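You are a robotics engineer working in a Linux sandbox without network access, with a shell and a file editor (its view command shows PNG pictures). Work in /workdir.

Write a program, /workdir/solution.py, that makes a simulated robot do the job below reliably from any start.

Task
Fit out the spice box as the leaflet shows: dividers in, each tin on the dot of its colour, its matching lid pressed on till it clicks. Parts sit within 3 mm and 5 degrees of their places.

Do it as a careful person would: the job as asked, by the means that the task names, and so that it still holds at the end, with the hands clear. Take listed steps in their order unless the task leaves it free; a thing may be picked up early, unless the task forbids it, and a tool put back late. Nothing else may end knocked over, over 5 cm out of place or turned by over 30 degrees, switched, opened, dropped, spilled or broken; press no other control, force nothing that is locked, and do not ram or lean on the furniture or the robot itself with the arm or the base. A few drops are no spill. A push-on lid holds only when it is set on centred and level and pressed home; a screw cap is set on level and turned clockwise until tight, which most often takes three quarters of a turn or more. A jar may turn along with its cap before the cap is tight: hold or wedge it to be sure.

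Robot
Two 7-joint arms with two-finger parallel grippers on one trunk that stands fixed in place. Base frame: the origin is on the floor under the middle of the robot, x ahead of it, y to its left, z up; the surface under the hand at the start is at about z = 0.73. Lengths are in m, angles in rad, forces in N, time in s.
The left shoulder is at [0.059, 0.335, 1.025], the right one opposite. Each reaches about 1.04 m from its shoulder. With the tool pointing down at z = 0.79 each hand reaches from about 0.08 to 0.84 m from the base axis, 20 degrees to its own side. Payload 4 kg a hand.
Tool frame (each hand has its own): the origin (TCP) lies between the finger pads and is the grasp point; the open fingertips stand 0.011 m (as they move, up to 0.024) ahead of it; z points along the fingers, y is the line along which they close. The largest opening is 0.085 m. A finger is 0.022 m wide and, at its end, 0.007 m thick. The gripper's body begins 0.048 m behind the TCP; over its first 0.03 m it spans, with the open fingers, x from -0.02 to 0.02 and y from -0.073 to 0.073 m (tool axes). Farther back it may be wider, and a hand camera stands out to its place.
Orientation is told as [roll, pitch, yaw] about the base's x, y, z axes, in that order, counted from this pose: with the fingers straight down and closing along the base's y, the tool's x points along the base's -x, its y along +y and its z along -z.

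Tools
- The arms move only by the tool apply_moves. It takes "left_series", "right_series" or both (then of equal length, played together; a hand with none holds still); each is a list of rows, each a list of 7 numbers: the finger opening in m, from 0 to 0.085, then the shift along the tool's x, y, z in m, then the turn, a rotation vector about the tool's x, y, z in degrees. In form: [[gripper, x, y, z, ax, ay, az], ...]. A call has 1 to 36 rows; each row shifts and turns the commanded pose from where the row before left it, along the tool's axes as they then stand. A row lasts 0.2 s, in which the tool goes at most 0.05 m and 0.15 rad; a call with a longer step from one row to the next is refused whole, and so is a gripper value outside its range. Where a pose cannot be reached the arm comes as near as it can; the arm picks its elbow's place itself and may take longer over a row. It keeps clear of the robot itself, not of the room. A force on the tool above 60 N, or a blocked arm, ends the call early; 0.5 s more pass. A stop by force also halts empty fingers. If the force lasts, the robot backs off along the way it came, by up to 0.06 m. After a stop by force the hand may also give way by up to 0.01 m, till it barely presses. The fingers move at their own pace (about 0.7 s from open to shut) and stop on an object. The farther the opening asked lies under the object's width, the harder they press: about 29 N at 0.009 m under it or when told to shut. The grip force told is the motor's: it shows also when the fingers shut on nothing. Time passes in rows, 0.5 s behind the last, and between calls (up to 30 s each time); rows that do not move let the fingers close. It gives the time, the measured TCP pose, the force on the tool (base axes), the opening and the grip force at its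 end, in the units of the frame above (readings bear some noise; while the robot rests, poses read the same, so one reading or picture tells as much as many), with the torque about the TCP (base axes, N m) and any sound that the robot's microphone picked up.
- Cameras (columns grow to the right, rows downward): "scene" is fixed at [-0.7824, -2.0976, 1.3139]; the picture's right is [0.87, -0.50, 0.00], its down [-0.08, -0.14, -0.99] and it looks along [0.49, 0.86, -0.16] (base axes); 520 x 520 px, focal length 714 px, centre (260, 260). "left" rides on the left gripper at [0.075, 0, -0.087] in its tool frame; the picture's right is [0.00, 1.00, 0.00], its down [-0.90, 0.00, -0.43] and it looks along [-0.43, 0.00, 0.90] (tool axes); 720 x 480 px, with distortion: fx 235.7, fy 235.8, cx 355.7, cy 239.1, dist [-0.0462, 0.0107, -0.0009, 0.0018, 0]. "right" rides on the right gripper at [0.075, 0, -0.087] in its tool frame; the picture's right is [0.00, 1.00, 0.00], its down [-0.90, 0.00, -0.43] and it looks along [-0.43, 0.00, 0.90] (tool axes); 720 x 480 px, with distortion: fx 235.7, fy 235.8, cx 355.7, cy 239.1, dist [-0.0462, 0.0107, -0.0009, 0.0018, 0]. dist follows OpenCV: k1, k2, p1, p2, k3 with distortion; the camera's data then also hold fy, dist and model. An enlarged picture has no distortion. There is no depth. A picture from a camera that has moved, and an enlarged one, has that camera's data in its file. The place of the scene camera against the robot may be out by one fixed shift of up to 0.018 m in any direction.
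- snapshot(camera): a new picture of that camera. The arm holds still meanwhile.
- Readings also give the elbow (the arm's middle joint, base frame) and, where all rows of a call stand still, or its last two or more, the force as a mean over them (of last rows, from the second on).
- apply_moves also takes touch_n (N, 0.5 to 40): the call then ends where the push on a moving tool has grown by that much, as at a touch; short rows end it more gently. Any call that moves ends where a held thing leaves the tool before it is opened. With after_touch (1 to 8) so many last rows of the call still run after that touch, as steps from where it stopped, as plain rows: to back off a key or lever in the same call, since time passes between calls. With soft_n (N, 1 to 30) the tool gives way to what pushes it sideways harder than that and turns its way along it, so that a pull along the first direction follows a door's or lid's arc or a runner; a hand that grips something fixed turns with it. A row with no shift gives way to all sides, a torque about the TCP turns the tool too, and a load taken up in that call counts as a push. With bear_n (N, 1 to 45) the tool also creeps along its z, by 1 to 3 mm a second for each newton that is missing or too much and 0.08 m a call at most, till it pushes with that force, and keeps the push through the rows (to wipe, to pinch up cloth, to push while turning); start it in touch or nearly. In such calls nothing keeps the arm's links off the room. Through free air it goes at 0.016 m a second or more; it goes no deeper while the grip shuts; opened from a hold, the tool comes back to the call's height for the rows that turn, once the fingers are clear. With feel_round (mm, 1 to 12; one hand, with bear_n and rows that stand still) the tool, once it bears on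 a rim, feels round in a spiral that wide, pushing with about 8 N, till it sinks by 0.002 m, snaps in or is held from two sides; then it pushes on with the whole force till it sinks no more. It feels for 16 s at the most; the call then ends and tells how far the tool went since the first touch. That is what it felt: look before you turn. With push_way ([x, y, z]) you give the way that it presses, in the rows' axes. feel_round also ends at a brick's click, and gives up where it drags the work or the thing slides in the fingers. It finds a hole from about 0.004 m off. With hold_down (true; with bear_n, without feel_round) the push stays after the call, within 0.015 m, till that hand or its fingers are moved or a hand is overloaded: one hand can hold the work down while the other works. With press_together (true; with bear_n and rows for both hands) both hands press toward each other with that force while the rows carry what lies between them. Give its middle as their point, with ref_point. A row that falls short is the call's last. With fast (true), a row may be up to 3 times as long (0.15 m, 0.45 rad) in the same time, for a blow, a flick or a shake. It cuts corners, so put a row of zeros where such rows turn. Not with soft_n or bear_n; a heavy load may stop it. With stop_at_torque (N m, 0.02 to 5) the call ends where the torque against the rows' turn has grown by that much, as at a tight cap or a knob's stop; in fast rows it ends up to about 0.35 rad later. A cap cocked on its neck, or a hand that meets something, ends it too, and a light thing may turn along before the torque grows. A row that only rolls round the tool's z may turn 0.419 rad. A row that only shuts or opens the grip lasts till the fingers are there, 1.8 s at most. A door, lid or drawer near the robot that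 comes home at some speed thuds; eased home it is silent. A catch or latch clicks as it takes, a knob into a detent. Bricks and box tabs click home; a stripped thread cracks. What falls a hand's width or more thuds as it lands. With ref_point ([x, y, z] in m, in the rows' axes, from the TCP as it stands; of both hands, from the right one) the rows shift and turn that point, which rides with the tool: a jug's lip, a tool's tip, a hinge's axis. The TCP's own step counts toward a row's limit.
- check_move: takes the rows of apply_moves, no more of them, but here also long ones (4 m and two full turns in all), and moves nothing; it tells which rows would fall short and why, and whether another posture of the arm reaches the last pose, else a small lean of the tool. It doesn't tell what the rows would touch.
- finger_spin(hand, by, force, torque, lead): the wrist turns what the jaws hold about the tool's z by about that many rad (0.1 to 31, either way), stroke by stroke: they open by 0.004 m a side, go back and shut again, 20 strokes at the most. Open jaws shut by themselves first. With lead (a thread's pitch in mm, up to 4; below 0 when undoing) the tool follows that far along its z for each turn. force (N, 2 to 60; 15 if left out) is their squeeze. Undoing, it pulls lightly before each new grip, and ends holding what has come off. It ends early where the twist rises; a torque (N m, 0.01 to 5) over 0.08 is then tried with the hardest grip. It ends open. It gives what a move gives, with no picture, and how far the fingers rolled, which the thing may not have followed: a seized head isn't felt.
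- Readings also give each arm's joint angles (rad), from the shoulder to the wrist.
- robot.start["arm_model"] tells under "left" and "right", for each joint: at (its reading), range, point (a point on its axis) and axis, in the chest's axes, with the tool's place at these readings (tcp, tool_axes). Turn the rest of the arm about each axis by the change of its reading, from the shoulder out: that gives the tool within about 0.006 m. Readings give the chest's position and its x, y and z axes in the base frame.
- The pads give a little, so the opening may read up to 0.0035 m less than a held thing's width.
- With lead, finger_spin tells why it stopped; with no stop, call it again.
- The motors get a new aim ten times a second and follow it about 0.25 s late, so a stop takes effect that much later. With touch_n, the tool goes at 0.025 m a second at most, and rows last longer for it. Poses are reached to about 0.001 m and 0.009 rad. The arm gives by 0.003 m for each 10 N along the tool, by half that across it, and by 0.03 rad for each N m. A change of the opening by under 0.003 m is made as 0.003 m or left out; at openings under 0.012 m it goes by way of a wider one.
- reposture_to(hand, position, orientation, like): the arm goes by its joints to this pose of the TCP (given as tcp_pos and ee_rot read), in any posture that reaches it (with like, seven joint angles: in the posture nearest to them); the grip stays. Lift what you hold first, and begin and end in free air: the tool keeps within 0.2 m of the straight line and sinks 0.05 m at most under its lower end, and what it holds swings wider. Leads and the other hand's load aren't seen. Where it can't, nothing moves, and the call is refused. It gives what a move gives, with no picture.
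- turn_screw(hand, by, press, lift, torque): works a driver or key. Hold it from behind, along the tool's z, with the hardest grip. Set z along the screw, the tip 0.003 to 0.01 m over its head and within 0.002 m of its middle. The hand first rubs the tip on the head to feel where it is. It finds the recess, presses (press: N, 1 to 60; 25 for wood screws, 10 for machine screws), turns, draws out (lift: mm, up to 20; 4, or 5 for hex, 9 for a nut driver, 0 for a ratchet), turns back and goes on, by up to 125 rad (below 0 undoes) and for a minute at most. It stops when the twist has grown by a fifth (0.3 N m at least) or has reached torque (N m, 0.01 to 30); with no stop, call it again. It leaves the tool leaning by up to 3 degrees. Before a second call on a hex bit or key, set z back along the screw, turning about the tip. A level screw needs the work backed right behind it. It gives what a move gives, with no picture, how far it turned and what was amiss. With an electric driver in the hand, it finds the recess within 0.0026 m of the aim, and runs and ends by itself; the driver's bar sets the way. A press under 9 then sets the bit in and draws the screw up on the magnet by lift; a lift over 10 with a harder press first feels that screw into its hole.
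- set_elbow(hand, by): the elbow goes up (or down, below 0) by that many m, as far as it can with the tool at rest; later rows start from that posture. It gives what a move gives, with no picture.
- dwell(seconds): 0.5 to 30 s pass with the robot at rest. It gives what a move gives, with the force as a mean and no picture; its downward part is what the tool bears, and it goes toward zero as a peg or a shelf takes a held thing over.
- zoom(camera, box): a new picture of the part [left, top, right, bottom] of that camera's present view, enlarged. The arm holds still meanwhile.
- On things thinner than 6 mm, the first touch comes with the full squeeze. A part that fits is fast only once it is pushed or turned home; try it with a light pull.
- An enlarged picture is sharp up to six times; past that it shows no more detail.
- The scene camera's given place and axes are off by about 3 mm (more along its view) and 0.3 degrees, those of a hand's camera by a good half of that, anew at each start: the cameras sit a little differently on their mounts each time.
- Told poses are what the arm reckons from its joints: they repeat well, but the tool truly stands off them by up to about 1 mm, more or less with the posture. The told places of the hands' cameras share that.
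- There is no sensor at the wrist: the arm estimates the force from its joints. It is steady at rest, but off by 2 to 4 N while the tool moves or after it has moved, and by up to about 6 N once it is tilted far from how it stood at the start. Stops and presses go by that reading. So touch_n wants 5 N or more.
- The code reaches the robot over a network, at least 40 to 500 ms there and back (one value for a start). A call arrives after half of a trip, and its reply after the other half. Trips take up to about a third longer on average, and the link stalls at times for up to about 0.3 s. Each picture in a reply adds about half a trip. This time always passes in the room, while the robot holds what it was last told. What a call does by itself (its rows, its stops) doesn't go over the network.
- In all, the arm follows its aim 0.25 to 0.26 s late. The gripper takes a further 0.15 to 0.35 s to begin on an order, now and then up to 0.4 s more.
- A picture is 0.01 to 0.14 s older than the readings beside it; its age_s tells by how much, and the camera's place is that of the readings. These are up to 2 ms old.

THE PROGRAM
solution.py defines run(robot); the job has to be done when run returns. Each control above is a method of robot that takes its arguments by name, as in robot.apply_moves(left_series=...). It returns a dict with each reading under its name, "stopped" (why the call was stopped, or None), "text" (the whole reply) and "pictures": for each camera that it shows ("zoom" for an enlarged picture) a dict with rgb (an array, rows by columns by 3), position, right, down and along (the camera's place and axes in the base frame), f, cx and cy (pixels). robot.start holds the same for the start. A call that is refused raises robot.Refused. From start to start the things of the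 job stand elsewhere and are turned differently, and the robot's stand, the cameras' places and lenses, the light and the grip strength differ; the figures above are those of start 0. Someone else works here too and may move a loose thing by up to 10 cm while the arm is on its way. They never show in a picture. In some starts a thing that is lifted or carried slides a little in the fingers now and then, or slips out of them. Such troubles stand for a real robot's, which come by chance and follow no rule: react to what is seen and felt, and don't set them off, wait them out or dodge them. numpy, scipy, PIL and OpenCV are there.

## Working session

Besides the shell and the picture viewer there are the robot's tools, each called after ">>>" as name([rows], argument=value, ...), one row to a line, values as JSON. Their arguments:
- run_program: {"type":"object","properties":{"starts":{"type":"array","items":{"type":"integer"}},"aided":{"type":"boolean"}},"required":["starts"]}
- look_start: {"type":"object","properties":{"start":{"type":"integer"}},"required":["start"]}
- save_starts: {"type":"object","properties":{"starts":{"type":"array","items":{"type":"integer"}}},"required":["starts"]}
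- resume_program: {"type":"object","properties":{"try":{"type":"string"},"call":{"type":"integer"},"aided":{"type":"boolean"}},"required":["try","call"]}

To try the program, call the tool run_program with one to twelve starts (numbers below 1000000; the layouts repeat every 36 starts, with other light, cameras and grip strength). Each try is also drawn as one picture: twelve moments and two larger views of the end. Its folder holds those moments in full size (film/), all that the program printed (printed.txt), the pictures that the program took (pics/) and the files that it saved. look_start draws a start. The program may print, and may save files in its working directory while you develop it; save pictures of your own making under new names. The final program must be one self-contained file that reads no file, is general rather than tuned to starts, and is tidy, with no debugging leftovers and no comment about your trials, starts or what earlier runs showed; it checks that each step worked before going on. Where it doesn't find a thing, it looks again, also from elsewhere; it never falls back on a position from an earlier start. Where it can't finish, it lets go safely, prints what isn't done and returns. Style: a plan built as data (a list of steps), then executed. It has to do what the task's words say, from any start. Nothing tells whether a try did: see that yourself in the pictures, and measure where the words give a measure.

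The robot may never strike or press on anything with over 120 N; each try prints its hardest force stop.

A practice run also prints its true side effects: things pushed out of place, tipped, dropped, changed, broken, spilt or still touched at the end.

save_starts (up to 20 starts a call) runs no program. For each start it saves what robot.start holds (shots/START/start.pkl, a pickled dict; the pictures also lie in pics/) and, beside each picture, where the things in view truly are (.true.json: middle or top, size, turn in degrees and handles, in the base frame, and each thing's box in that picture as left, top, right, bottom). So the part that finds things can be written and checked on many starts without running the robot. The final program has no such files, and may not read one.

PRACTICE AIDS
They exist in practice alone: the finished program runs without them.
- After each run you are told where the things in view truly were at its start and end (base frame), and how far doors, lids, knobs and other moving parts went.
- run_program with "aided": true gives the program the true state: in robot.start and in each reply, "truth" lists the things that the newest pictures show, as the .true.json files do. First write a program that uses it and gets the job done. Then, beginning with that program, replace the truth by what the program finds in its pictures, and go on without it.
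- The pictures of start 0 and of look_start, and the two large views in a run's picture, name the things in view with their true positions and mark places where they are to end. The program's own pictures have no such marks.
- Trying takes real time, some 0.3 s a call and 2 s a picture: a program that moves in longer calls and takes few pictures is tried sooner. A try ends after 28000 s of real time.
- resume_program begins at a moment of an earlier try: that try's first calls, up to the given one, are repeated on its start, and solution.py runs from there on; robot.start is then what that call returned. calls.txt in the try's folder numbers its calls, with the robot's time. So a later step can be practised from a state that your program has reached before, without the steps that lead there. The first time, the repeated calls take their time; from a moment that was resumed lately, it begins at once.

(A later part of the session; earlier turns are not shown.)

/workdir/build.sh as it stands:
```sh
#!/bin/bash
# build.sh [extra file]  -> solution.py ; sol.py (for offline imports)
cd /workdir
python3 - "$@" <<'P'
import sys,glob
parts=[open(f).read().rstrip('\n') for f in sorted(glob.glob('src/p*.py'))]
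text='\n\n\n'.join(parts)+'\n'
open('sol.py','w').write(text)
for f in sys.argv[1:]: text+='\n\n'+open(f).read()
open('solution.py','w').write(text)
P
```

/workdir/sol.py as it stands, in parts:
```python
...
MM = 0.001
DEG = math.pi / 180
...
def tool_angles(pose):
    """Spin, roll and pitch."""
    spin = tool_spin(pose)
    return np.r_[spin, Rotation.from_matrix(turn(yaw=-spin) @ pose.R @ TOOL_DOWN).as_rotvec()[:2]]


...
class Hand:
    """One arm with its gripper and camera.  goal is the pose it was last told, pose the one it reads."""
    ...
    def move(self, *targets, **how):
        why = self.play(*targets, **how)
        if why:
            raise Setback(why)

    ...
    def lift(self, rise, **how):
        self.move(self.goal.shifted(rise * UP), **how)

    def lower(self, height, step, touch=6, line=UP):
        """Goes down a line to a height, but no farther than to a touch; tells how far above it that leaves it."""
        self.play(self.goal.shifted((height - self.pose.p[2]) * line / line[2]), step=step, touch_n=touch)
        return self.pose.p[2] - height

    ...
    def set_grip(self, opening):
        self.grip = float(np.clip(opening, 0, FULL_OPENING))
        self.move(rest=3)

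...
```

```bash
cd /workdir; sed -n 1,260p src/p6*.py
```

```text
# ---------------------------------------------------------------- the job

REST = {"left": Pose([0.40, 0.48, 1.02], tool_axes(-150 * DEG)), "right": Pose([0.30, -0.42, 1.08], tool_axes(-90 * DEG))}
SURVEY_Z = 0.945
SEARCH_RADIUS = 0.16
SURVEYS = [[(x, y, -90 * DEG) for row, y in enumerate((0.74, 0.52, 0.30, 0.08, -0.14))
            for x in (0.40, 0.58, 0.76)[::(-1) ** row]],
           [(x, y, -180 * DEG) for row, y in enumerate((-0.06, 0.14, 0.34, 0.54, 0.74))
            for x in (0.68, 0.52, 0.36)[::(-1) ** row]]]
MEETING = np.array([0.47, 0.08, 0.92])              # where the left hand passes a part to the right
# A part is let go if it stops less than this far over its place: a divider that binds in its slots comes free by that.
ENTERED = {"long": 26 * MM, "short": 26 * MM, "tin": 10 * MM, "lid": 3.5 * MM}
SEATED = 2.5 * MM
WELL_PLACED = 1.7 * MM
PRESS_FORCES = {"long": (3, 15), "short": (3, 15), "lid": (17, 40)}        # the least and the most, in N
TRIES = 10


@dataclass
class Load:
    """A part in a hand.  Marks are its edges that the camera saw just after the grip, in the tool's frame."""
    hand: Hand
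    thing: Thing
    width: float
    held: Pose
    marks: Edges = None
    ready: bool = False                             # it sits in the fingers as is needed to fit it

    def gripped(self):
        return abs(self.hand.opening - self.width + MM) < 3 * MM

    def body(self, margin=0.0):
        body = self.thing.body
        return Block(self.hand.pose @ self.held, body.half + margin, body.round)

    def sag(self, view):
        """How far the top of a divider has sunk under the camera, as its width there tells."""
        if self.thing.kind not in DIVIDERS:
            return 0.0
        pose = view.tool @ self.held
        shown = fit([view], SHAPES[self.thing.kind], pose, (3 * MM, MM, 4 * MM, 0, 6 * DEG, 0.4 * DEG), passes=3)
        spot = [self.held.inverse()([0.055, 0, 0])[0], 0, SIZES[self.thing.kind][2] / 2]
        return (pose(spot) - shown.pose(spot))[2]

    def foot(self):
        """The two ends of its underside, in the tool's frame."""
        return self.held(SIZES[self.thing.kind] / 2 * [[1, 0, -1], [-1, 0, -1]])


def squared(held, kind):
    """The pose of a part in the tool's frame, once the pads have centred it and set it square to them."""
    if kind in ROUND:
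        across = held.R.T @ [0, 1, 0]
        held = held @ Pose(R=turn(yaw=math.atan2(-across[0], across[1])))
    axis = held.R[:, np.argmax(np.abs(held.R[1]))]
    twist = Rotation.from_rotvec(np.cross(axis, [0, np.sign(axis[1]), 0])).as_matrix()
    return Pose(held.p * [1, 0, 1], twist @ held.R)


class Job:
    def __init__(self, robot):
        self.hand, self.helper = Hand(robot, "left"), Hand(robot, "right")
        self.table, self.load = Table(), None
        self.calibrated, self.lost, self.to_press = False, True, set()

    # ------------------------------------------------------------ looking

    def look(self, points=None):
        view = self.hand.look(points)
        view.load = self.load and self.load.body()
        return view

    def look_from(self, pose, points=None):
        self.hand.move(*self.hand.way_to(pose), rest=2)
        return self.look(points)

    def look_at_box(self, spin, height):
        box = self.table.box
        eye = np.r_[box.pose.p[:2], TABLE_Z + height]
        return self.look_from(self.hand.leaning_out(eye - tool_axes(spin) @ CAMERA_IN_TOOL.p, spin), box.body.corners())

    def look_round(self, place, radius):
        """Enlarged views of a place from four sides, as far as they can be reached."""
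        hand, views = self.hand, []
        corners = Block(Pose(place), np.array([radius, radius, 0.03]), True).corners()
        for spin in hand.bearing(place) - np.array([55, 135, 225, 305]) * DEG:
            axes = tool_axes(spin)
            eye = np.r_[(place + 0.1 * axes[:, 0])[:2], TABLE_Z + 0.28]
            with contextlib.suppress(Setback):
                views.append(self.look_from(hand.leaning_out(eye - axes @ CAMERA_IN_TOOL.p, spin), corners))
        return views

    def inspect(self, step, place, radius):
        """Looks closely for the part of a step, which may lie any way within this radius of a place."""
        place, radius = np.r_[place[:2], TABLE_Z + 0.03], max(radius, SIZES[step.kind][0] / 2 + 0.03)
        views, others = self.look_round(place, radius), self.table.things()
        area = np.add.outer(place[:2], (radius + 0.03) * SIGNS).ravel()
        for worth, thing in find_tumbled(views, area, step.kind, step.colour, others)[:1]:
            DEBUG.append((step.kind, thing.pose.p, worth, thing.pose.tilt / DEG))
            if worth > 0.25 and radius > SEARCH_RADIUS - MM:
                return self.inspect(step, thing.pose.p, 0.07)
            if worth > 0.42:
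                return stood_level(views, thing, others)
        return None

    def account_for_parts(self, views, known):
        """Looks closely at the parts that are not where they were known to be, and seeks those that weren't found."""
        table = self.table
        moved = [thing for thing in table.loose if known and not any(map(thing.is_where, known))]
        gone = [thing for thing in known if not any(map(thing.is_where, table.loose))]
        table.loose = [thing for thing in table.loose if thing not in moved]

        def leads(step):
            for things, radius in ((moved, 0.07), (gone, SEARCH_RADIUS)):
                for thing in [thing for thing in things if step.takes(thing)]:
                    things.remove(thing)
                    yield thing.pose.p, radius
            for _, thing in find_tumbled(views, WORK_AREA, step.kind, step.colour, table.things())[:3]:
                yield thing.pose.p, 0.07

        for step in table.unfound(self.load and self.load.thing):
            table.loose += itertools.islice(filter(None, (self.inspect(step, *lead) for lead in leads(step))), 1)
        table.clutter = Clutter(views, table.things())

    def survey(self):
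        """Looks the table over, and again from elsewhere if something isn't found."""
        table, known, views = self.table, self.table.loose, []
        if not self.load or self.load.hand is self.hand:
            self.rest(self.helper)
        if not self.load:
            self.hand.grip = FULL_OPENING
        if self.hand.twisted:
            self.rest(self.hand)
        for stops in SURVEYS:
            for x, y, spin in stops:
                with contextlib.suppress(Setback):
                    views.append(self.look_from(self.hand.leaning_out(np.array([x, y, SURVEY_Z]), spin)))
            if len(views) < len(stops) / 2:
                raise Setback("the hand cannot move over the table")
            self.hand.optics.table = table_tint(views)
            if not table.find_box(views):
                continue
            self.calibrated = self.calibrated or calibrate(
                [self.look_at_box(spin * DEG, height) for spin, height in
                 ((-90, 0.21), (-180, 0.29), (-270, 0.21), (-225, 0.25))], table.box)
            self.lost = not self.calibrated
            if self.calibrated and table.find(views, self.load and self.load.thing):
                break
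        if self.lost:
            raise Lost("the box is nowhere in sight")
        self.account_for_parts(views, known)

    def locate(self, thing, without=(), shift=8 * MM, view=None):
        """Finds a thing again where it is thought to be, in this view or in a new, enlarged one."""
        view = view or self.look(Block(thing.pose, thing.body.half + shift, thing.body.round).corners())
        lie = thing.pose.levelled().inverse() @ thing.pose
        yaw = shift / SIZES[thing.kind][0] * (math.sin(lie.tilt) if thing.kind in ROUND else 1)
        found = fit([view], SHAPES[thing.kind].moved(lie), thing.pose.levelled(), (shift, shift, 0, 0, 0, yaw),
                    self.table.things(without), passes=3)
        if not (found.sure() if thing.upright else found.support() > 0.35):
            raise Lost(f"the {thing} is not where it was")
        thing.pose = found.pose @ lie

    def locate_fitted(self, step):
        """Finds the box, and a part in it; a lid and its tin go together."""
        table = self.table
        self.locate(table.box)
        thing = table.part(step)
        try:
            self.locate(thing, [step], 5 * MM)
        except Lost:
            if step.kind != "lid":
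                table.count_as_loose(step)
            raise
        table.fitted[step] = table.box.pose.inverse() @ thing.pose
        if step.kind == "lid":
            table.fitted[step.tin].p[:2] = table.fitted[step].p[:2]

    # ------------------------------------------------------------ taking and holding

    @staticmethod
    def first_within_reach(hand, grasps):
        return next((grasp for grasp in grasps[:8] if hand.can_follow(*hand.way_to(above(grasp.tool)), grasp.tool)), None)

    def grip(self, thing, without):
        """Brings the fingers down round a part, sees that it is still there, and closes them."""
        hand = self.hand
        grasp = self.first_within_reach(hand, self.table.grasps(hand, thing, without))
        if not grasp:
            raise Lost(f"there is no room to grip the {thing}")
        hand.grip = grasp.opening
        hand.move(*hand.way_to(above(grasp.tool)), rest=2)
        planned = thing.pose.inverse() @ grasp.tool
        self.locate(thing, without)
        tool = thing.pose @ planned
        hand.settle(tool.shifted(0.055 * grasp.line / grasp.line[2]), hand_outline(hand.grip)[:20], MM)
        if hand.lower(tool.p[2], step=5 * MM, line=grasp.line) > 2 * MM or abs(hand.opening - hand.grip) > 3 * MM:
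            raise Setback(f"the fingers met something on their way down to the {thing}")
        self.locate(thing, without, 3 * MM)
        hand.set_grip(grasp.width - 12 * MM)
        load = Load(hand, thing, grasp.width, squared(hand.pose.inverse() @ thing.pose, thing.kind))
        if not load.gripped():
            hand.set_grip(grasp.opening)
            raise Lost(f"the fingers did not close on the {thing}")
        return load

    def take(self, thing):
        """Grips a loose part and lifts it."""
        self.load = load = self.grip(thing, [thing])
        self.table.loose.remove(thing)
        if thing.upright:
            view = self.hand.look(load.body(5 * MM).corners())
            shown = fit([view], SHAPES[thing.kind], view.tool @ load.held, (1.5 * MM, MM, MM, 0, 0.4 * DEG, 0))
            load.marks = height_marks(view, DETAILS[thing.kind], shown.pose).moved(view.tool.inverse())
            load.ready = shown.sure()
        self.hand.lift(15 * MM, step=5 * MM)
        self.hand.lift(HOVER - 15 * MM)

    def check_load(self):
        """Sees that the part still sits in the fingers as it did, and gives the view."""
        load = self.load
        if not load.gripped():
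            raise Lost(f"the {load.thing} has slipped out of the fingers")
        view = self.hand.look(load.body(5 * MM).corners())
        ends = [load.marks[np.sign(load.marks.points[:, 0] - load.held.p[0]) == end] for end in SIGNS]
        hits = [Profiles(view, marks, view.tool, MM).hits(0.4 * MM) for marks in ends]
        DEBUG.append(("marks", [(len(each), round(each.sum() / max(len(each), 1), 2)) for each in hits], load.sag(view) / MM))
        if any(len(each) > 2 and each.mean() < 0.4 for each in hits) or load.sag(view) > 2.3 * MM:
            load.ready = False
            raise Setback(f"the {load.thing} has slid in the fingers")
        return view

    def meetings(self):
        """Poses of the left hand, and of the right in the load's frame, in which they can pass it; the easiest first."""
        hand, helper, load = self.hand, self.helper, self.load
        choices = []
        for rank, grip in enumerate(itertools.islice(takings(load.thing.kind, load.held, load.width), 8)):
            pointing = (load.held @ grip).R[:, 2]
            axes, _ = Rotation.align_vectors([(0, 1, 0), -UP], [unit(pointing - UP), pointing + UP + 1e-6], [math.inf, 1])
            for pitch, yaw in itertools.product(np.arange(-180, 180, 30) * DEG, np.array([0, 20, -20, 40, -40]) * DEG):
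                giving = Pose(R=turn(0, pitch, yaw) @ axes.as_matrix())
                giving.p = MEETING - giving(load.held.p)
                taking = giving @ load.held @ grip
                if max(giving.R[2, 2], taking.R[2, 2]) < 0.15 and hand.reaches(giving) and helper.reaches(taking, drawn_back(taking)):
                    strain = hand.wrist_turn(giving) ** 2 + helper.wrist_turn(taking) ** 2 + 8 * yaw ** 2
                    choices.append((strain + 8 * max(giving.R[2, 2], taking.R[2, 2]) + 0.3 * rank, giving, grip))
        return [choice[1:] for choice in sorted(choices, key=lambda choice: choice[0])]

    def hand_over(self):
        """Passes a tumbled part to the right hand, which takes it by its top; tells whether there is a way to."""
        hand, helper, load = self.hand, self.helper, self.load
        for giving, grip in self.meetings()[:40]:
            taking = giving @ load.held @ grip
            if hand.can_follow(*hand.way_to(giving)) and helper.can_follow(*helper.way_to(drawn_back(taking)), taking):
                break
        else:
            return False
        hand.move(*hand.way_to(giving), rest=2)
        taking = hand.pose @ load.held @ grip
        taken = Load(helper, load.thing, SIZES[load.thing.kind][1], squared(grip.inverse(), load.thing.kind))
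```

```bash
cd /workdir; sed -n 261,520p src/p6*.py; cat dbg.py x6.py
```

```text
        helper.grip = taken.width + TAKING_GAP
        helper.move(*helper.way_to(drawn_back(taking)), rest=2)
        helper.move(taking, step=5 * MM, touch_n=8)
        helper.set_grip(taken.width - 12 * MM)
        if not taken.gripped():
            raise Setback(f"the right hand did not close on the {load.thing}")
        self.load = taken
        hand.set_grip(load.width + 2 * RELEASE)
        hand.move(drawn_back(hand.goal), step=0.02)
        self.rest(hand)
        return True

    # ------------------------------------------------------------ putting down

    def placing(self, load, target):
        """The best of the tool's poses that put the load at this pose, or at one like it."""
        hand = load.hand
        grasps = [Grasp(0.3 * abs(hand.stance(tool)[3] - hand.stance(hand.goal)[3]), tool, load.width, load.width + RELEASE)
                  for tool in (pose @ load.held.inverse() for pose in alike_poses(load.thing.kind, target))]
        grasp = self.first_within_reach(hand, self.table.ranked(hand, grasps, ()))
        return grasp and grasp.tool

    def let_go(self, load):
        load.hand.set_grip(load.width + RELEASE)
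        self.load = None
        load.hand.lift(0.025, step=8 * MM)
        load.hand.lift(HOVER - 0.025, rest=1)

    def rest(self, hand):
        rest = REST[hand.side]
        if np.linalg.norm(hand.pose.p - rest.p) > 0.02 or hand.twisted:
            hand.play(Pose([*hand.goal.p[:2], max(hand.goal.p[2], 0.97)], hand.goal.R))
            hand.unwind(rest)

    def put_down(self, lie):
        """Sets the load down on a free place, lying so in the frame of that place; tells whether it can."""
        load, hand = self.load, self.load.hand
        half = SIZES[load.thing.kind] / 2
        lie = lie.shifted(-(half[2] + Block(lie, half, load.thing.kind in ROUND).corners()[:, 2].min()) * UP)
        for place in self.table.free_places(load.thing, hand.goal.p)[:600]:
            tool = self.hand.reaches(Pose(place.p + 0.13 * UP, tool_axes(math.pi))) and self.placing(load, place @ lie)
            if tool:
                break
        else:
            return False
        hand.move(*hand.way_to(above(tool)), tool.shifted(0.07 * UP), rest=1)
        if hand.lower(tool.p[2] - 5 * MM, step=3 * MM) > 0.03 or not load.gripped():
            raise Lost(f"the {load.thing} could not be set down")
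        load.thing.pose = tool @ load.held
        self.table.loose.append(load.thing)
        self.let_go(load)
        self.rest(self.helper)
        return True

    def park(self):
        """Stands the load upright where the left hand can take it afresh; or else lays it where there is room to grip it."""
        load, pose = self.load, self.load.thing.pose
        if (load.thing.upright or can_stand(load.thing.kind, load.held, load.width)) and self.put_down(Pose()):
            return
        if load.hand is self.hand and not load.thing.upright and self.hand_over():
            return self.park()
        if load.hand is not self.hand or not self.put_down(pose.levelled().inverse() @ pose):
            raise Setback(f"there is no free place for the {load.thing}")
        raise Lost(f"the {load.thing} has to be gripped another way")

    def target(self, step):
        """Where the part must go: a lid on its tin, the rest at their places in the box."""
        table = self.table
        home = step.home
        if step.kind == "lid":
            home.p = np.r_[table.fitted[step.tin].p[:2], home.p[2] + LID_SNAP]
        return nearest_alike(step.kind, table.box.pose @ home, self.load.body().pose)

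    def set_in(self, step):
        """Sets the load into its place and lets it go."""
        hand, load, table = self.hand, self.load, self.table
        tool = self.placing(load, self.target(step))
        if not tool:
            load.ready = False
            raise Setback(f"the {step} needs another grip")
        hand.move(*hand.way_to(viewpoint(tool)), rest=2)
        if step.kind == "lid":
            self.locate_fitted(step.tin)
        else:
            self.locate(table.box)
        mouth = (10 * MM if step.kind == "lid" else SIZES["long"][2]) * UP      # how far above its place it enters
        hand.move((self.target(step) @ load.held.inverse()).shifted(mouth + (SETTLING + 6 * MM) * UP), rest=2)
        view = self.check_load()
        if step.kind in DIVIDERS:
            shown = fit([view], SHAPES[step.kind], load.body().pose, (1.5 * MM, MM, MM, 0, 0, 0.4 * DEG))
            offset = load.body().pose.inverse() @ shown.pose
            load.held = load.held @ Pose(offset.p * [1, 1, 0], offset.R)
            view.load = load.body()
            self.locate(table.box, shift=2 * MM, view=view)
        target = self.target(step)
        tool = target @ load.held.inverse()
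        entry = tool.shifted(mouth)
        if step.kind in DIVIDERS:
            hand.settle(entry, load.foot(), 0)
            hand.lower(entry.p[2] - 1.5 * MM, step=2 * MM)
            hand.wiggle(1.5 * MM)
        else:
            hand.settle(entry.shifted(3 * MM * UP), load.foot(), 0.45 * MM)
        for radius in (2.5 * MM, 4 * MM, 0):
            short_by = hand.lower(tool.p[2] - 4 * MM, step=2.5 * MM) - 4 * MM
            if short_by < ENTERED[step.kind] and load.gripped():
                table.fitted[step] = table.box.pose.inverse() @ target
                if step.kind == "lid" or step.kind in DIVIDERS and short_by > SEATED:
                    self.to_press.add(step)
                return self.let_go(load)
            if radius and hand.pose.p[2] > entry.p[2] - 6 * MM:
                hand.wiggle(radius)
        load.ready = False
        raise Setback(f"the {step} does not go into its place")

    def press(self, step):
        """Presses on the middle of a part with the shut fingertips until a lid clicks, or a divider is down."""
        hand, table = self.hand, self.table
        tip, top = np.array([0, 0, fingertip(0)]), table.part(step).pose(SIZES[step.kind][2] / 2 * UP)
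        touching = Pose(top + tip, tool_axes(tool_spin(hand.goal)))
        hand.grip = 0.0
        hand.move(touching.shifted(0.05 * UP), rest=3)
        hand.settle(touching.shifted(0.032 * UP), tip[None], 1.2 * MM)
        free_force = hand.force[2]
        hand.lower(touching.p[2] - 4 * MM, step=2 * MM, touch=5)
        start, spot = hand.goal, hand.pose(tip)
        inward = -turn(yaw=hand.bearing(top))[:, 0]

        def home():
            return "snap" in hand.sounds if step.kind == "lid" else hand.pose(tip)[2] < top[2] + 2 * MM

        for _ in range(14):
            if hand.force[2] - free_force > PRESS_FORCES[step.kind][not home()]:
                break
            drift = (hand.pose(tip) - spot) * [1, 1, 0]
            hand.move(hand.goal.shifted(3.5 * MM * (0.14 * inward - UP) - drift), rest=2)
        self.to_press.remove(step)
        pressed = home()
        if pressed:
            table.fitted[step].p[2] = step.home.p[2]
        else:
            table.count_as_loose(step)
        hand.move(start, start.shifted(3 * MM * UP), step=4 * MM)
        hand.grip = FULL_OPENING / 2
        hand.move(start.shifted(0.085 * UP), rest=1)
        if not pressed:
            raise Lost(f"the {step} cannot be pressed home")

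    def shift(self, step):
        """Moves a tin, or a tin by its lid, onto the middle of its dot."""
        hand, table = self.hand, self.table
        load = self.grip(table.part(step), [step, step.tin])
        tool = hand.pose.shifted(((table.box.pose @ step.home).p - load.body().pose.p) * [1, 1, 0])
        try:
            hand.lift(SETTLING + 3 * MM, step=4 * MM)
            hand.settle(tool.shifted(3 * MM * UP), load.foot(), 0.4 * MM)
            hand.lower(tool.p[2] - 3 * MM, step=2 * MM, touch=5)
        finally:
            self.let_go(load)
        table.fitted[step].p[:2] = step.spot

    # ------------------------------------------------------------ the steps

    def fetch(self, step):
        """Gets the part for a step into the left hand, upright and held in a known way."""
        for _ in range(5):
            load = self.load
            if load and load.ready and step.takes(load.thing):
                return
            if load:
                self.park()
            if self.hand.twisted:
                self.rest(self.hand)
            self.take(self.table.next_to_take(self.hand, step))
        raise Setback(f"the {step} does not sit well in the fingers")

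    def check(self, step):
        """Looks at a fitted part, and sets a tin right that is off its dot."""
        hand, table = self.hand, self.table
        for _ in range(4):
            spot = table.part(step).pose.p[:2]
            if np.linalg.norm(hand.pose.p[:2] - spot) > 0.04:
                spin = (-135, -190, -100, -225)[len(table.snags) % 4] * DEG
                hand.move(*hand.way_to(Pose([*spot, TABLE_Z + 0.19], tool_axes(spin))), rest=2)
            self.locate_fitted(step)
            if step.kind in DIVIDERS or np.linalg.norm(table.fitted[step].p[:2] - step.spot) < WELL_PLACED:
                return
            self.shift(step)
        raise Setback(f"the {step} does not stay on its dot")

    def fit_part(self, step):
        if step.kind == "lid" and step.tin not in self.table.fitted:
            self.fit_part(step.tin)
        if step not in self.table.fitted:
            self.fetch(step)
            self.hand.sounds = ""
            self.set_in(step)
        if step in self.to_press:
            self.press(step)
        self.check(step)

    def back_off(self):
        """Gets both hands into free air, and forgets a load that is no longer gripped."""
        helper, holder = self.helper, self.load and self.load.hand
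        if holder is not helper and np.linalg.norm(helper.pose.p - REST["right"].p) > 0.02:
            helper.set_grip(0.03)
            helper.move(drawn_back(helper.goal), step=0.02)
            self.rest(helper)
        if holder:
            self.load.thing.pose.p = self.load.body().pose.p
        for hand in (helper, self.hand):
            if hand.pose.p[2] < TABLE_Z + 0.18:
                hand.play(hand.goal.shifted(0.03 * UP), step=8 * MM)
                hand.play(Pose([*hand.goal.p[:2], TABLE_Z + 0.19], hand.goal.R))
        if holder:
            holder.play(rest=3)
            if not self.load.gripped():
                self.table.loose.append(self.load.thing)
                self.load, self.lost = None, True
                self.rest(helper)

    def carry_out(self, step):
        for attempt in range(TRIES):
            try:
                if attempt:
                    self.back_off()
                if self.lost:
                    self.survey()
                self.fit_part(step)
                return True
            except Setback as setback:
                print(f"{step}: {setback}")
                self.table.snags.append(self.hand.goal)
                self.lost |= isinstance(setback, Lost)
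        return False

    def withdraw(self):
        """Puts down what is still held, and takes the hands clear."""
        for action in (self.back_off, lambda: self.load and self.park(), lambda: self.rest(self.hand)):
            try:
                action()
            except Setback as setback:
                print(setback)

    def run(self):
        second_looks = [step for step in PLAN if step.kind == "lid"]
        for number, step in enumerate(PLAN + second_looks):
            if not self.carry_out(step):
                print("Not done:", ", ".join(map(str, PLAN[number:] or [step])))
                break
        self.withdraw()


def run(robot):
    Job(robot).run()
# ---- development log
import pickle, time, sys
np.set_printoptions(precision=2, suppress=True, linewidth=200)
LOG=open('log.txt','w'); CALLS=[0]; CLOCK=[0]; PICS=[0]
def log(*a): print(f'[{CALLS[0]} {CLOCK[0]:.0f}s]',*a,file=LOG,flush=True)
class Spy:
    def __init__(s,r): s.r=r; s.start=r.start; s.Refused=r.Refused
    def __getattr__(s,n):
        f=getattr(s.r,n)
        def call(**k):
            d=f(**k); CALLS[0]+=1; CLOCK[0]=d.get('clock',CLOCK[0]); LAST.update({k:d[k] for k in d if 'joint' in k}); PICS[0]+=len(d.get('pictures') or {})
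            news=[l for l in d['text'].split('\n') if not l.startswith(('left_','right_','chest','clock')) and 'joints allow' not in l and 'every row' not in l and 'changed by as much' not in l and 'touch' not in l]
            if news and n not in('zoom','snapshot'): log('   NEWS',n,str(news)[:260])
            if d.get('truth') and d.get('pictures'): spy_truth(d)
            return d
        return call
LAST={}; JOB=[None]; SEEN={}; TRUTH=[]
def spy_truth(d):
    j=JOB[0]; T=d['truth']; T=T if isinstance(T,list) else sum(T.values(),[])
    TRUTH.append((PICS[0]-1,T))
    held=None
    if j and j.load:
        P=j.load.body().pose; c=[t for t in T if j.load.thing.kind in t['name']]
        if c:
            held=min(c,key=lambda t:np.linalg.norm(t['centre']-P.p))
            if np.linalg.norm(held['centre']-P.p)>.045: held=None
            else: log(f'      TRUE held {held["name"]} off(tool) {j.hand.pose.R.T@(held["centre"]-P.p)*1000} tilt {held["tilt"]}/{P.tilt/DEG:.1f} yaw {held["yaw"]}/{P.yaw/DEG:.1f}')
    for t in T:
        if 'divider' in t['name']: continue
        o=SEEN.get(t['name']); SEEN[t['name']]=None if t is held else t
        if o and t is not held and (np.linalg.norm(np.subtract(o['centre'],t['centre']))>.0016 or o['tilt']!=t['tilt']): log(f'      TRUE MOVED {t["name"]} {o["centre"]}->{t["centre"]} tilt {t["tilt"]} yaw {o["yaw"]}->{t["yaw"]}')
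def pp(P): return f'{P.p*1000} rpy{Rotation.from_matrix(P.R).as_euler("xyz",degrees=True)}'
def wrapm(cls,name,before=None,after=None):
    f=getattr(cls,name)
    def g(self,*a,**k):
        st=before(self,*a,**k) if before else None
        try: r=f(self,*a,**k)
        except Setback as e:
            if name in('fit_part','survey','back_off'): log('SETBACK',type(e).__name__,e)
            raise
        if after: after(self,r,st,*a,**k)
        return r
    setattr(cls,name,g)
_fit=fit
def fit(views,edges,pose,span,others=(),passes=2):
    r=_fit(views,edges,pose,span,others,passes)
    who=sys._getframe(1).f_code.co_name
    if len(views)==1 and not who.startswith('find'):
        e=pose.inverse()@r.pose; kind=min(SHAPES,key=lambda k:np.abs(np.abs(SHAPES[k].points).max(0)-np.abs(edges.points).max(0)).sum())
        log(f'   fit {who} {kind} pic{PICS[0]-1} d={e.p*1000} r={Rotation.from_matrix(e.R).as_rotvec(degrees=True)} sup={r.support():.2f} top={r.support("top"):.2f} end={r.support("end"):.2f} n={sum(len(p.pixels) for p in r.profiles)}')
        FITS.append(dict(pic=PICS[0]-1,who=who,kind=kind,pose=(pose.p,pose.R),out=(r.pose.p,r.pose.R),span=span,opening=views[0].opening,others=[(t.kind,t.pose.p,t.pose.R,t.colour) for t in others],
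            load=views[0].load and (views[0].load.pose.p,views[0].load.pose.R,views[0].load.half,views[0].load.round),mount=(views[0].optics.mount.p,views[0].optics.mount.R),table=views[0].optics.table))
    return r
FITS=[]
def _found(s,r,st,views,load):
    log('found',r,len(s.loose),'box',pp(s.box.pose),'mount',pp(views[0].optics.mount),'table',views[0].optics.table)
    log('   ',' '.join(f'{t.colour[:3]}{t.kind[0]}{"F" if t.pose.tilt>.7 else ""}({t.pose.p[0]*1000:.0f},{t.pose.p[1]*1000:.0f})' for t in s.loose))
    for d in DEBUG: print('      cand',d[0],np.round(d[1]*1000),np.hstack(d[2:]),file=LOG)
    DEBUG.clear()
wrapm(Table,'find',after=_found)
wrapm(Job,'survey',before=lambda s:log('survey from pic',PICS[0]))
wrapm(Job,'fit_part',before=lambda s,step:log('==',step))
_fw=Job.first_within_reach
def _fw2(h,g):
    r=_fw(h,g)
    if g: log('   choice',h.side,len(g),r and f'cost {r.cost:.1f} at {r.tool.p*1000} ang {tool_angles(r.tool)/DEG} open {r.opening*1000:.0f}',np.array(LAST[h.side+'_joint angles']))
    return r
Job.first_within_reach=staticmethod(_fw2)
wrapm(Job,'locate_fitted',after=lambda s,r,st,step,*a:sys._getframe(2).f_code.co_name=='check' and log(f'   MISPLACED {step} {np.linalg.norm((s.table.fitted[step].p-step.home.p)[:2])*1000:.2f}',(s.table.fitted[step].p-step.home.p)*1000))
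wrapm(Job,'park',before=lambda s:log('   park',s.load.thing))
wrapm(Job,'hand_over',before=lambda s:log('   hand_over',s.load.thing))
wrapm(Job,'shift',before=lambda s,step:log('   shift',step))
wrapm(Hand,'unwind',before=lambda s,p:np.array(LAST[s.side+'_joint angles']),after=lambda s,r,st,p:log('   unwind',s.side,st,'->',np.array(LAST[s.side+'_joint angles'])))
def _ins(s,r,st,step,*a):
    log('   inspected',step,a[0]*1000,a[1],'->',r and f'{r.pose.p*1000} tilt {r.pose.tilt/DEG:.0f}',[f'{d[2]:.2f}' for d in DEBUG],'pic',PICS[0]-1); DEBUG.clear()
wrapm(Job,'inspect',after=_ins)
CASES=[]
def _lr(s,r,st,place,radius):
    f=sys._getframe(2).f_locals; step=f['step']
    CASES.append(dict(kind=step.kind,colour=step.colour,spot=place,radius=radius,pics=list(range(PICS[0]-len(r),PICS[0])),things=[(t.kind,t.pose.p,t.pose.R,t.colour) for t in s.table.things()],mount=(s.hand.optics.mount.p,s.hand.optics.mount.R),table=s.hand.optics.table))
wrapm(Job,'look_round',after=_lr)
wrapm(Job,'press',before=lambda s,step:step.kind!='lid' and log('   PRESS',step))
wrapm(Job,'put_down',after=lambda s,r,st,lie:log('   put_down',r,f'{lie.tilt/DEG:.0f}'))
wrapm(Job,'check'); wrapm(Job,'back_off')
wrapm(Hand,'wiggle',before=lambda s,r:log('   wiggle',r))
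_cl=Job.check_load
def _cl2(s):
    try: return _cl(s)
    finally:
        for d in DEBUG: d[0]=='marks' and log('   marks',str(d[1]).replace('np.float64','').replace(' ',''),f'{d[2]:.1f}','pic',PICS[0]-1)
        DEBUG.clear()
Job.check_load=_cl2
wrapm(Hand,'lower',after=lambda s,r,st,h,**k:log(f'   lower to {h*1000:.0f} left={r*1000:.1f} went={(st[2]-s.pose.p[2])*1000:.1f} drift={(s.pose.p-st)[:2]*1000} F={s.force} w={s.opening*1000:.1f}/{s.grip*1000:.1f}'),before=lambda s,*a,**k:s.pose.p.copy())
wrapm(Hand,'settle',before=lambda s,*a:CALLS[0],after=lambda s,r,st,t,pts,tol:log(f'   settle n={CALLS[0]-st} err={np.linalg.norm((t(pts)-s.pose(pts))[:,:2],axis=1).max()*1000:.2f} dz={(s.pose.p-t.p)[2]*1000:.1f}'))
wrapm(Hand,'set_grip',after=lambda s,r,st,o:log(f'   grip {o*1000:.0f} -> {s.opening*1000:.1f}'))
def _mv(s,r,st,*a,**k):
    if sys._getframe(2).f_code.co_name=='press' and k.get('rest')==2: log('      press tip',s.pose([0,0,fingertip(0)])*1000,'F',s.force)
wrapm(Hand,'move',after=_mv)
def run(robot):
    t0=time.time()
    try: JOB[0]=Job(Spy(robot)); JOB[0].run()
    finally: log('end; real',round(time.time()-t0),'pics',PICS[0]); pickle.dump(FITS,open('fits.pkl','wb')); pickle.dump(CASES,open('cases.pkl','wb')); import resource; log('peak MB',resource.getrusage(resource.RUSAGE_SELF).ru_maxrss//1024); pickle.dump(TRUTH,open('truth.pkl','wb'))
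# experiment: the fingers are opened on purpose during some carries, to practise the recovery
_set_in=Job.set_in; DROPS={}; RNG=[None]
def _dropping(job,step):
    hand,load=job.hand,job.load; rng=RNG[0]
    if DROPS.pop(step,None) is None: return _set_in(job,step)
    tool=job.placing(load,job.target(step)) or hand.goal
    f=rng.uniform(0.2,1.1); a,b=hand.stance(hand.goal,hand.wrist_angle),hand.stance(viewpoint(tool))
    lean=rng.normal(0,8*DEG,2)
    def at(f):
        s=a+(b-a)*f; return Pose(s[:3],tool_axes(s[3],s[4]+lean[0],s[5]+lean[1]))
    hand.move(at(max(f-.35,0)),rest=1)
    rows=hand.rows([at(f+.1)],.03)
    for r in rows: r[0]=min(load.width+.012,.085)
    while len(rows)<5: rows.append([rows[0][0],0,0,0,0,0,0])
    hand.take_in(hand.robot.apply_moves(left_series=rows)); hand.goal=hand.pose
    log('DROPPED',step,f'{f:.2f}',hand.pose.p*1000)
    raise Setback('injected drop')
Job.set_in=_dropping
_run=run
def run(robot):
    seed=int(abs(robot.start['left_tcp_pos'][0])*1e4+abs(robot.start['right_tcp_pos'][1])*1e5); rng=RNG[0]=np.random.default_rng(seed+SALT)
    for lo,hi,n in ((0,4,1),(4,12,2),(12,20,2)):
        for k in rng.choice(np.arange(lo,hi),n,replace=False): DROPS[PLAN[k]]=1
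    _run(robot)
SALT=0
```

```bash
cd /workdir; ls runs | tail -8; grep -n -m1 -B22 -A14 "could not be set down" runs/029_start24/log.txt | cut -c1-220
```

```text
027_start26
028_start24
029_start24
029_start29
029_start30
029_start31
029_start32
029_start33
59-[82 126s]    MISPLACED long divider 1.28 [1.28 0.04 0.  ]
60-[82 126s] == short divider
61-[84 131s]    unwind left [-0.31  0.65 -0.78  1.37  0.46  1.3   1.1 ] -> [-0.54  0.19 -0.14  1.74  0.03  1.21 -0.14]
62-[85 131s]    choice left 36 cost 0.1 at [631.54 127.81 769.47] ang [-175.75    0.      0.  ] open 24 [-0.54  0.19 -0.14  1.74  0.03  1.21 -0.14]
63-[87 135s]    fit locate short pic28 d=[ 0.27 -0.3   0.  ] r=[ 0.    0.   -0.25] sup=0.89 top=0.96 end=0.69 n=62
64-[90 138s]    settle n=3 err=0.63 dz=4.6
65-[91 141s]    lower to 769 left=-0.2 went=59.8 drift=[-0.3 -0.7] F=[-0.2  1.8  0.1] w=24.1/24.0
66-[92 141s]    fit locate short pic29 d=[ 0.84 -0.24  0.  ] r=[ 0.    0.   -0.11] sup=0.99 top=0.99 end=1.00 n=62
67-[93 142s]    grip -4 -> 7.9
68-[94 142s]       TRUE held short divider off(tool) [ 1.37 -0.15 -0.  ] tilt 0/0.3 yaw -176.0/4.1
69-[94 142s]    fit take short pic30 d=[ 0.07 -0.08 -0.65] r=[ 0.   -0.01 -0.  ] sup=1.00 top=1.00 end=1.00 n=41
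70-[97 145s]    choice left 1 cost 0.0 at [541.62 355.14 784.9 ] ang [179.36   0.    -0.11] open 16 [ 0.22  0.87 -0.25  1.1   0.2   1.19 -0.53]
71-[99 147s]       TRUE held short divider off(tool) [-5.01  0.68 21.68] tilt 35/0.4 yaw 179.0/-0.7
72-[99 147s]    fit locate box pic31 d=[-0.06 -0.69  0.  ] r=[0.   0.   0.06] sup=0.99 top=1.00 end=0.97 n=513
73-[101 149s]       TRUE held short divider off(tool) [-4.17 -0.25 19.75] tilt 31/0.3 yaw 179.0/-0.7
74-[101 149s]    fit sag short pic32 d=[ 3.73  0.18 -8.41] r=[ 0.01 16.48  0.28] sup=0.72 top=0.59 end=1.00 n=44
75-[101 149s]    marks [(7,(0.0)),(0,(0.0))] 18.2 pic 32
76-[101 149s] SETBACK Setback the short divider has slid in the fingers
77-[104 152s] == short divider
78-[104 152s]    park short divider
79-[105 152s]    choice left 2 cost 0.5 at [383.99 276.01 768.9 ] ang [135.     0.    -0.11] open 16 [-0.26  0.55 -0.31  1.57  0.19  1.06 -0.09]
80-[107 158s]    lower to 764 left=51.9 went=22.7 drift=[0.3 0.1] F=[0.7 2.7 1.5] w=7.9/0.0
81:[107 158s] SETBACK Lost the short divider could not be set down
82-[110 161s] survey from pic 33
83-[112 165s]    unwind left [-0.38  0.19 -0.63  1.95  0.13  1.04  0.48] -> [-0.55  0.19 -0.15  1.74  0.03  1.21 -0.14]
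84-[114 168s]       TRUE held short divider off(tool) [-4.87  0.37 19.84] tilt 31/0.3 yaw -90.0/89.8
85-[116 170s]       TRUE held short divider off(tool) [-5.44  1.58 19.59] tilt 31/0.3 yaw -90.0/89.8
86-[118 172s]       TRUE held short divider off(tool) [-5.36  0.84 20.3 ] tilt 28/26.0 yaw -100.0/92.4
87-[120 174s]       TRUE held short divider off(tool) [-4.89  1.69 19.83] tilt 30/11.6 yaw -96.0/90.2
88-[122 176s]       TRUE held short divider off(tool) [-5.65  0.81 19.34] tilt 31/0.2 yaw -90.0/90.0
89-[124 178s]       TRUE held short divider off(tool) [-5.28  1.25 20.16] tilt 31/0.2 yaw -90.0/89.9
90-[126 180s]       TRUE held short divider off(tool) [-4.71  0.65 20.06] tilt 31/0.2 yaw -90.0/89.9
91-[128 182s]       TRUE held short divider off(tool) [-5.76  0.06 19.78] tilt 31/0.1 yaw -90.0/89.9
92-[130 184s]       TRUE held short divider off(tool) [-5.79  1.69 19.97] tilt 33/7.9 yaw -95.0/89.9
93-[132 186s]       TRUE held short divider off(tool) [-5.1   1.05 19.69] tilt 38/14.0 yaw -99.0/89.4
94-[134 188s]       TRUE held short divider off(tool) [-5.81  0.62 20.23] tilt 32/0.3 yaw -90.0/90.0
95-[136 190s]       TRUE held short divider off(tool) [-5.32  0.59 19.74] tilt 32/0.3 yaw -90.0/90.0
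```

```bash
cd /workdir; cat ls.sh; cat ed.py; cat dc.py; cat t30.py; ls runs/029_start24 | head -20
```

```text
#!/bin/bash
# summary of logs
for d in "$@"; do L=$d/log.txt; echo "## $d snaps=$(grep -c 'heard: snap' $L) $(grep 'end;' $L) worst=$(grep MISPLACED $L | grep -v divider | awk '{print $6}' | sort -n | tail -1)"; grep -E "SETB|NEWS|MOVED|park|shift|hand_over|found False|DROPPED|PRESS|inspected|wiggle 0.00[24]" $L | grep -v "heard: snap'\]" | cut -c1-${W:-200} | head -${N:-8}; done
def sub(f,a,b):
    f='/workdir/'+({'1':'src/p1_geometry.py','2':'src/p2_vision.py','3':'src/p3_scene.py','4':'src/p4_arm.py','5':'src/p5_plan.py','6':'src/p6_job.py'}.get(str(f),f))
    s=open(f).read(); assert s.count(a)==1,(f,a,s.count(a)); open(f,'w').write(s.replace(a,b))
def between(f,a,z,b):
    f='/workdir/'+({'1':'src/p1_geometry.py','2':'src/p2_vision.py','3':'src/p3_scene.py','4':'src/p4_arm.py','5':'src/p5_plan.py','6':'src/p6_job.py'}.get(str(f),f))
    s=open(f).read(); assert s.count(a)==1,(f,a,s.count(a)); i=s.index(a); j=s.index(z,i) if z else len(s); open(f,'w').write(s[:i]+b+s[j:])
from rf import *
def cases(runs):
    out=[]
    for run in runs:
        T=dict(pickle.load(open(run+'/truth.pkl','rb'))); files=picfiles(run)
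        for i,c in enumerate(pickle.load(open(run+'/cases.pkl','rb'))):
            c.update(run=run,i=i,files=[files[p] for p in c['pics']],name=f'{run[-2:]}.{i}')
            if c['kind']!='survey':
                name=f"{c['colour']} {c['kind']}" if c['colour'] else c['kind']+' divider'
                known=[t[1] for t in c['things'] if t[0]==c['kind'] and t[3]==c['colour']]+[o['true']['centre'] for o in out if o['run']==run and o['kind']==c['kind']=='short' and o.get('true')]
                cand=[t for p in c['pics'] for t in T.get(p,[]) if t['name']==name and all(np.linalg.norm(np.subtract(t['centre'],k))>.006 for k in known)]
                c['true']=cand[-1] if cand else None
            out.append(c)
    return out
def views(c):
    o=Optics(Pose(*c['mount']),c['table']); return [View(picture(f),.085,o) for f in c['files']]
def things(c): return [Thing(k,Pose(p,R),col) for k,p,R,col in c['things']]
if __name__=='__main__':
    C=[c for c in cases(sorted(glob.glob(sys.argv[1]))) if c['kind']!='survey']; ims=[]
    for c in C:
        t=c['true']; print(c['name'],c['colour'],c['kind'],len(c['pics']),t and (t['centre'],t['tilt'],f"off {np.linalg.norm((t['centre']-c['spot'])[:2])*1000:.0f}"))
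        p=np.array(t['centre'] if t else c['spot']); v=views(c)[0]; u=v.project(p)[0]
        s=(150 if c['kind']=='long' else 90 if t else 150)/.25*v.data['f']/1000/110
        im=cv2.warpAffine(v.data['rgb'][...,::-1],np.array([[1/s,0,110-u[0]/s],[0,1/s,110-u[1]/s]]),(220,220),flags=cv2.INTER_AREA); ims.append(im)
    mont(ims,'view/a.png',9,1.0,[c['name'] for c in C])
from dc import *
import time,multiprocessing as mp
F25=pickle.load(open('found25.pkl','rb'))
class NoClutter:
    def gap(s,p): return np.ones(p.shape[:-1])
def mk(side):
    h=Hand.__new__(Hand); h.side=side; h.mirror=1 if side=='left' else -1; h.shoulder=SHOULDER*[1,h.mirror,1]; return h
def one(c):
    p,R,m=F25[c['name']]
    if m<.45: return None
    O=things(c); T=Table(); T.box,T.rack=O[0],O[1]; T.loose=O[2:]; T.clutter=NoClutter()
    th=stood_level(views(c),Thing(c['kind'],Pose(p,R),c['colour']),O); t0=time.time(); G=T.grasps(mk('left'),th,[])
    s=f"{c['name']} {c['kind']} t{th.pose.tilt/DEG:.0f}"
    if not G: return s+' NONE'
    g=G[0]; held=squared(g.tool.inverse()@th.pose,th.kind); J=Job.__new__(Job); J.hand,J.helper=mk('left'),mk('right'); J.load=Load(J.hand,th,g.width,held)
    rc=righting_cost(th.kind,held,g.width)
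    return s+f" c{g.cost:.0f} w{g.width*1000:.0f}+{(g.opening-g.width)*1000:.0f} r,p{np.round(tool_angles(g.tool)[1:]/DEG)} R{rc} M{len(J.meetings()) if rc==10 else ''} {time.time()-t0:.0f}s"
with mp.Pool(2) as p: R=[r for r in p.map(one,[c for c in cases(sorted(glob.glob('runs/025_*'))) if c['kind']!='survey'],1) if r]
print('\n'.join(' | '.join(R[i:i+3]) for i in range(0,len(R),3)))
calls.txt
cases.pkl
film
film.png
fits.pkl
log.txt
pics
printed.txt
solution.py
truth.pkl
```

```bash
cd /workdir; sed -n 104,110p runs/029_start24/calls.txt | cut -c1-160; cat > x7.py <<'E'
def run(robot):
    hand=Hand(robot,'left'); hand.grip=0.0
    def tell(s):
        d=robot.snapshot(camera='left'); T=d['truth']; T=T if isinstance(T,list) else sum(T.values(),[])
        t=min((t for t in T if 'short' in t['name']),key=lambda t:np.linalg.norm(t['centre']-hand.pose.p))
        print(s,np.round(hand.pose.p*1000,1),np.round(tool_angles(hand.pose)/DEG,1),hand.force,round(hand.opening*1000,1),t['centre'],t['tilt'],t['yaw'])
    tell('start')
    for touch in (6,6,10,15,15):
        left=hand.lower(.764,step=3*MM,touch=touch); tell(f'touch {touch} left {left*1000:.1f}')
        hand.move(rest=3); tell('   rest')
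        if left<8*MM: break
    hand.set_grip(.016); tell('open'); hand.lift(.03,step=8*MM); hand.lift(.07); tell('up')
E
./build.sh x7.py
```

```text
104 152.3 s apply_moves
105 152.6 s check_move
106 155.2 s apply_moves
107 157.7 s apply_moves
108 159.0 s apply_moves
109 160.0 s apply_moves
110 161.1 s apply_moves
```

>>> resume_program(try="029_start24", call=107, aided=true)

```text
start 24: the program ran to its end; ended at 177 s after 27 calls; force stops 0; side effects: none; picture: runs/030_start24/film.png
truly, at the start (base frame, m): spice box middle [0.564, 0.297, 0.754], turned -90.0 degrees; long divider middle [0.681, 0.3, 0.754], turned -90.0 degrees; short divider middle [0.656, 0.129, 0.746], turned -176.0 degrees; short divider middle [0.721, 0.226, 0.754], turned -90.0 degrees; short divider middle [0.734, 0.555, 0.746], turned -75.0 degrees; red tin middle [0.359, 0.496, 0.759], turned 114.0 degrees; yellow tin middle [0.564, 0.664, 0.759], turned -147.0 degrees; green tin middle [0.572, 0.756, 0.759], turned -84.0 degrees; blue tin middle [0.658, 0.664, 0.759], turned -148.0 degrees; orange tin middle [0.658, 0.49, 0.759], turned 151.0 degrees; black tin middle [0.485, 0.532, 0.759], turned -32.0 degrees; white tin middle [0.329, 0.366, 0.759], turned -95.0 degrees; purple tin middle [0.559, 0.545, 0.759], turned -23.0 degrees; red lid middle [0.523, -0.017, 0.737], turned 24.0 degrees; yellow lid middle [0.459, 0.128, 0.737], turned 89.0 degrees; green lid middle [0.603, 0.012, 0.737], turned -102.0 degrees
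truly, at the end (base frame, m): spice box middle [0.564, 0.297, 0.754], turned -90.0 degrees; long divider middle [0.564, 0.296, 0.762], turned -91.0 degrees; short divider middle [0.401, 0.257, 0.746], turned 135.0 degrees; short divider middle [0.721, 0.226, 0.754], turned -90.0 degrees; short divider middle [0.734, 0.555, 0.746], turned -75.0 degrees; red tin middle [0.359, 0.496, 0.759], turned 114.0 degrees; yellow tin middle [0.564, 0.664, 0.759], turned -147.0 degrees; green tin middle [0.572, 0.756, 0.759], turned -84.0 degrees; blue tin middle [0.658, 0.664, 0.759], turned -148.0 degrees; orange tin middle [0.658, 0.49, 0.759], turned 151.0 degrees; black tin middle [0.485, 0.532, 0.759], turned -32.0 degrees; white tin middle [0.329, 0.366, 0.759], turned -95.0 degrees; purple tin middle [0.559, 0.545, 0.759], turned -23.0 degrees; red lid middle [0.523, -0.017, 0.737], turned 24.0 degrees; yellow lid middle [0.459, 0.128, 0.737], turned 89.0 degrees; green lid middle [0.603, 0.012, 0.737], turned -102.0 degrees
start [383.2 276.  816.2] [134.7   0.3  -0. ] [0.7 2.7 1.5] 7.9 [0.396, 0.263, 0.773] 31 135.0
touch 6 left 51.2 [382.7 276.2 815.2] [ 1.348e+02  3.000e-01 -1.000e-01] [0.2 1.7 1.5] 7.9 [0.396, 0.263, 0.772] 31 135.0
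   rest [382.8 276.3 815.2] [ 1.348e+02  3.000e-01 -1.000e-01] [0.4 1.5 0.9] 7.9 [0.396, 0.263, 0.772] 31 135.0
touch 6 left 51.1 [382.8 276.2 815.1] [134.7   0.3  -0. ] [-0.5  1.2  0.7] 7.9 [0.396, 0.263, 0.772] 30 135.0
   rest [382.8 276.3 815.1] [134.8   0.3   0. ] [-0.3  1.2  0.3] 7.9 [0.396, 0.263, 0.772] 30 135.0
touch 10 left 50.0 [382.6 276.4 814. ] [1.348e+02 1.000e-01 0.000e+00] [1.2 1.1 0.5] 7.9 [0.396, 0.263, 0.772] 29 135.0
   rest [383.5 276.1 813.6] [1.348e+02 2.000e-01 1.000e-01] [0.6 1.2 0.1] 7.9 [0.397, 0.262, 0.772] 29 135.0
touch 15 left 9.6 [383.8 276.4 773.6] [134.9   0.3   0.4] [0.8 2.5 0.8] 7.9 [0.402, 0.258, 0.746] 0 135.0
   rest [383.7 276.4 773.7] [134.9   0.3   0.3] [1.  2.7 0.8] 7.9 [0.402, 0.258, 0.746] 0 135.0
touch 15 left 9.6 [383.2 275.6 773.6] [1.348e+02 1.000e-01 1.000e-01] [-0.5  0.9 -0.1] 7.9 [0.401, 0.257, 0.746] 0 135.0
   rest [383.3 275.7 773.6] [1.348e+02 1.000e-01 1.000e-01] [-0.4  0.9  0.1] 7.9 [0.402, 0.257, 0.746] 0 135.0
open [383.1 275.7 773.1] [ 1.348e+02  3.000e-01 -1.000e-01] [1.1 3.2 0.6] 15.8 [0.401, 0.257, 0.746] 0 135.0
up [383.  275.6 873.1] [1.348e+02 1.000e-01 0.000e+00] [ 0.7  1.5 -1.5] 15.8 [0.401, 0.257, 0.746] 0 135.0
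```

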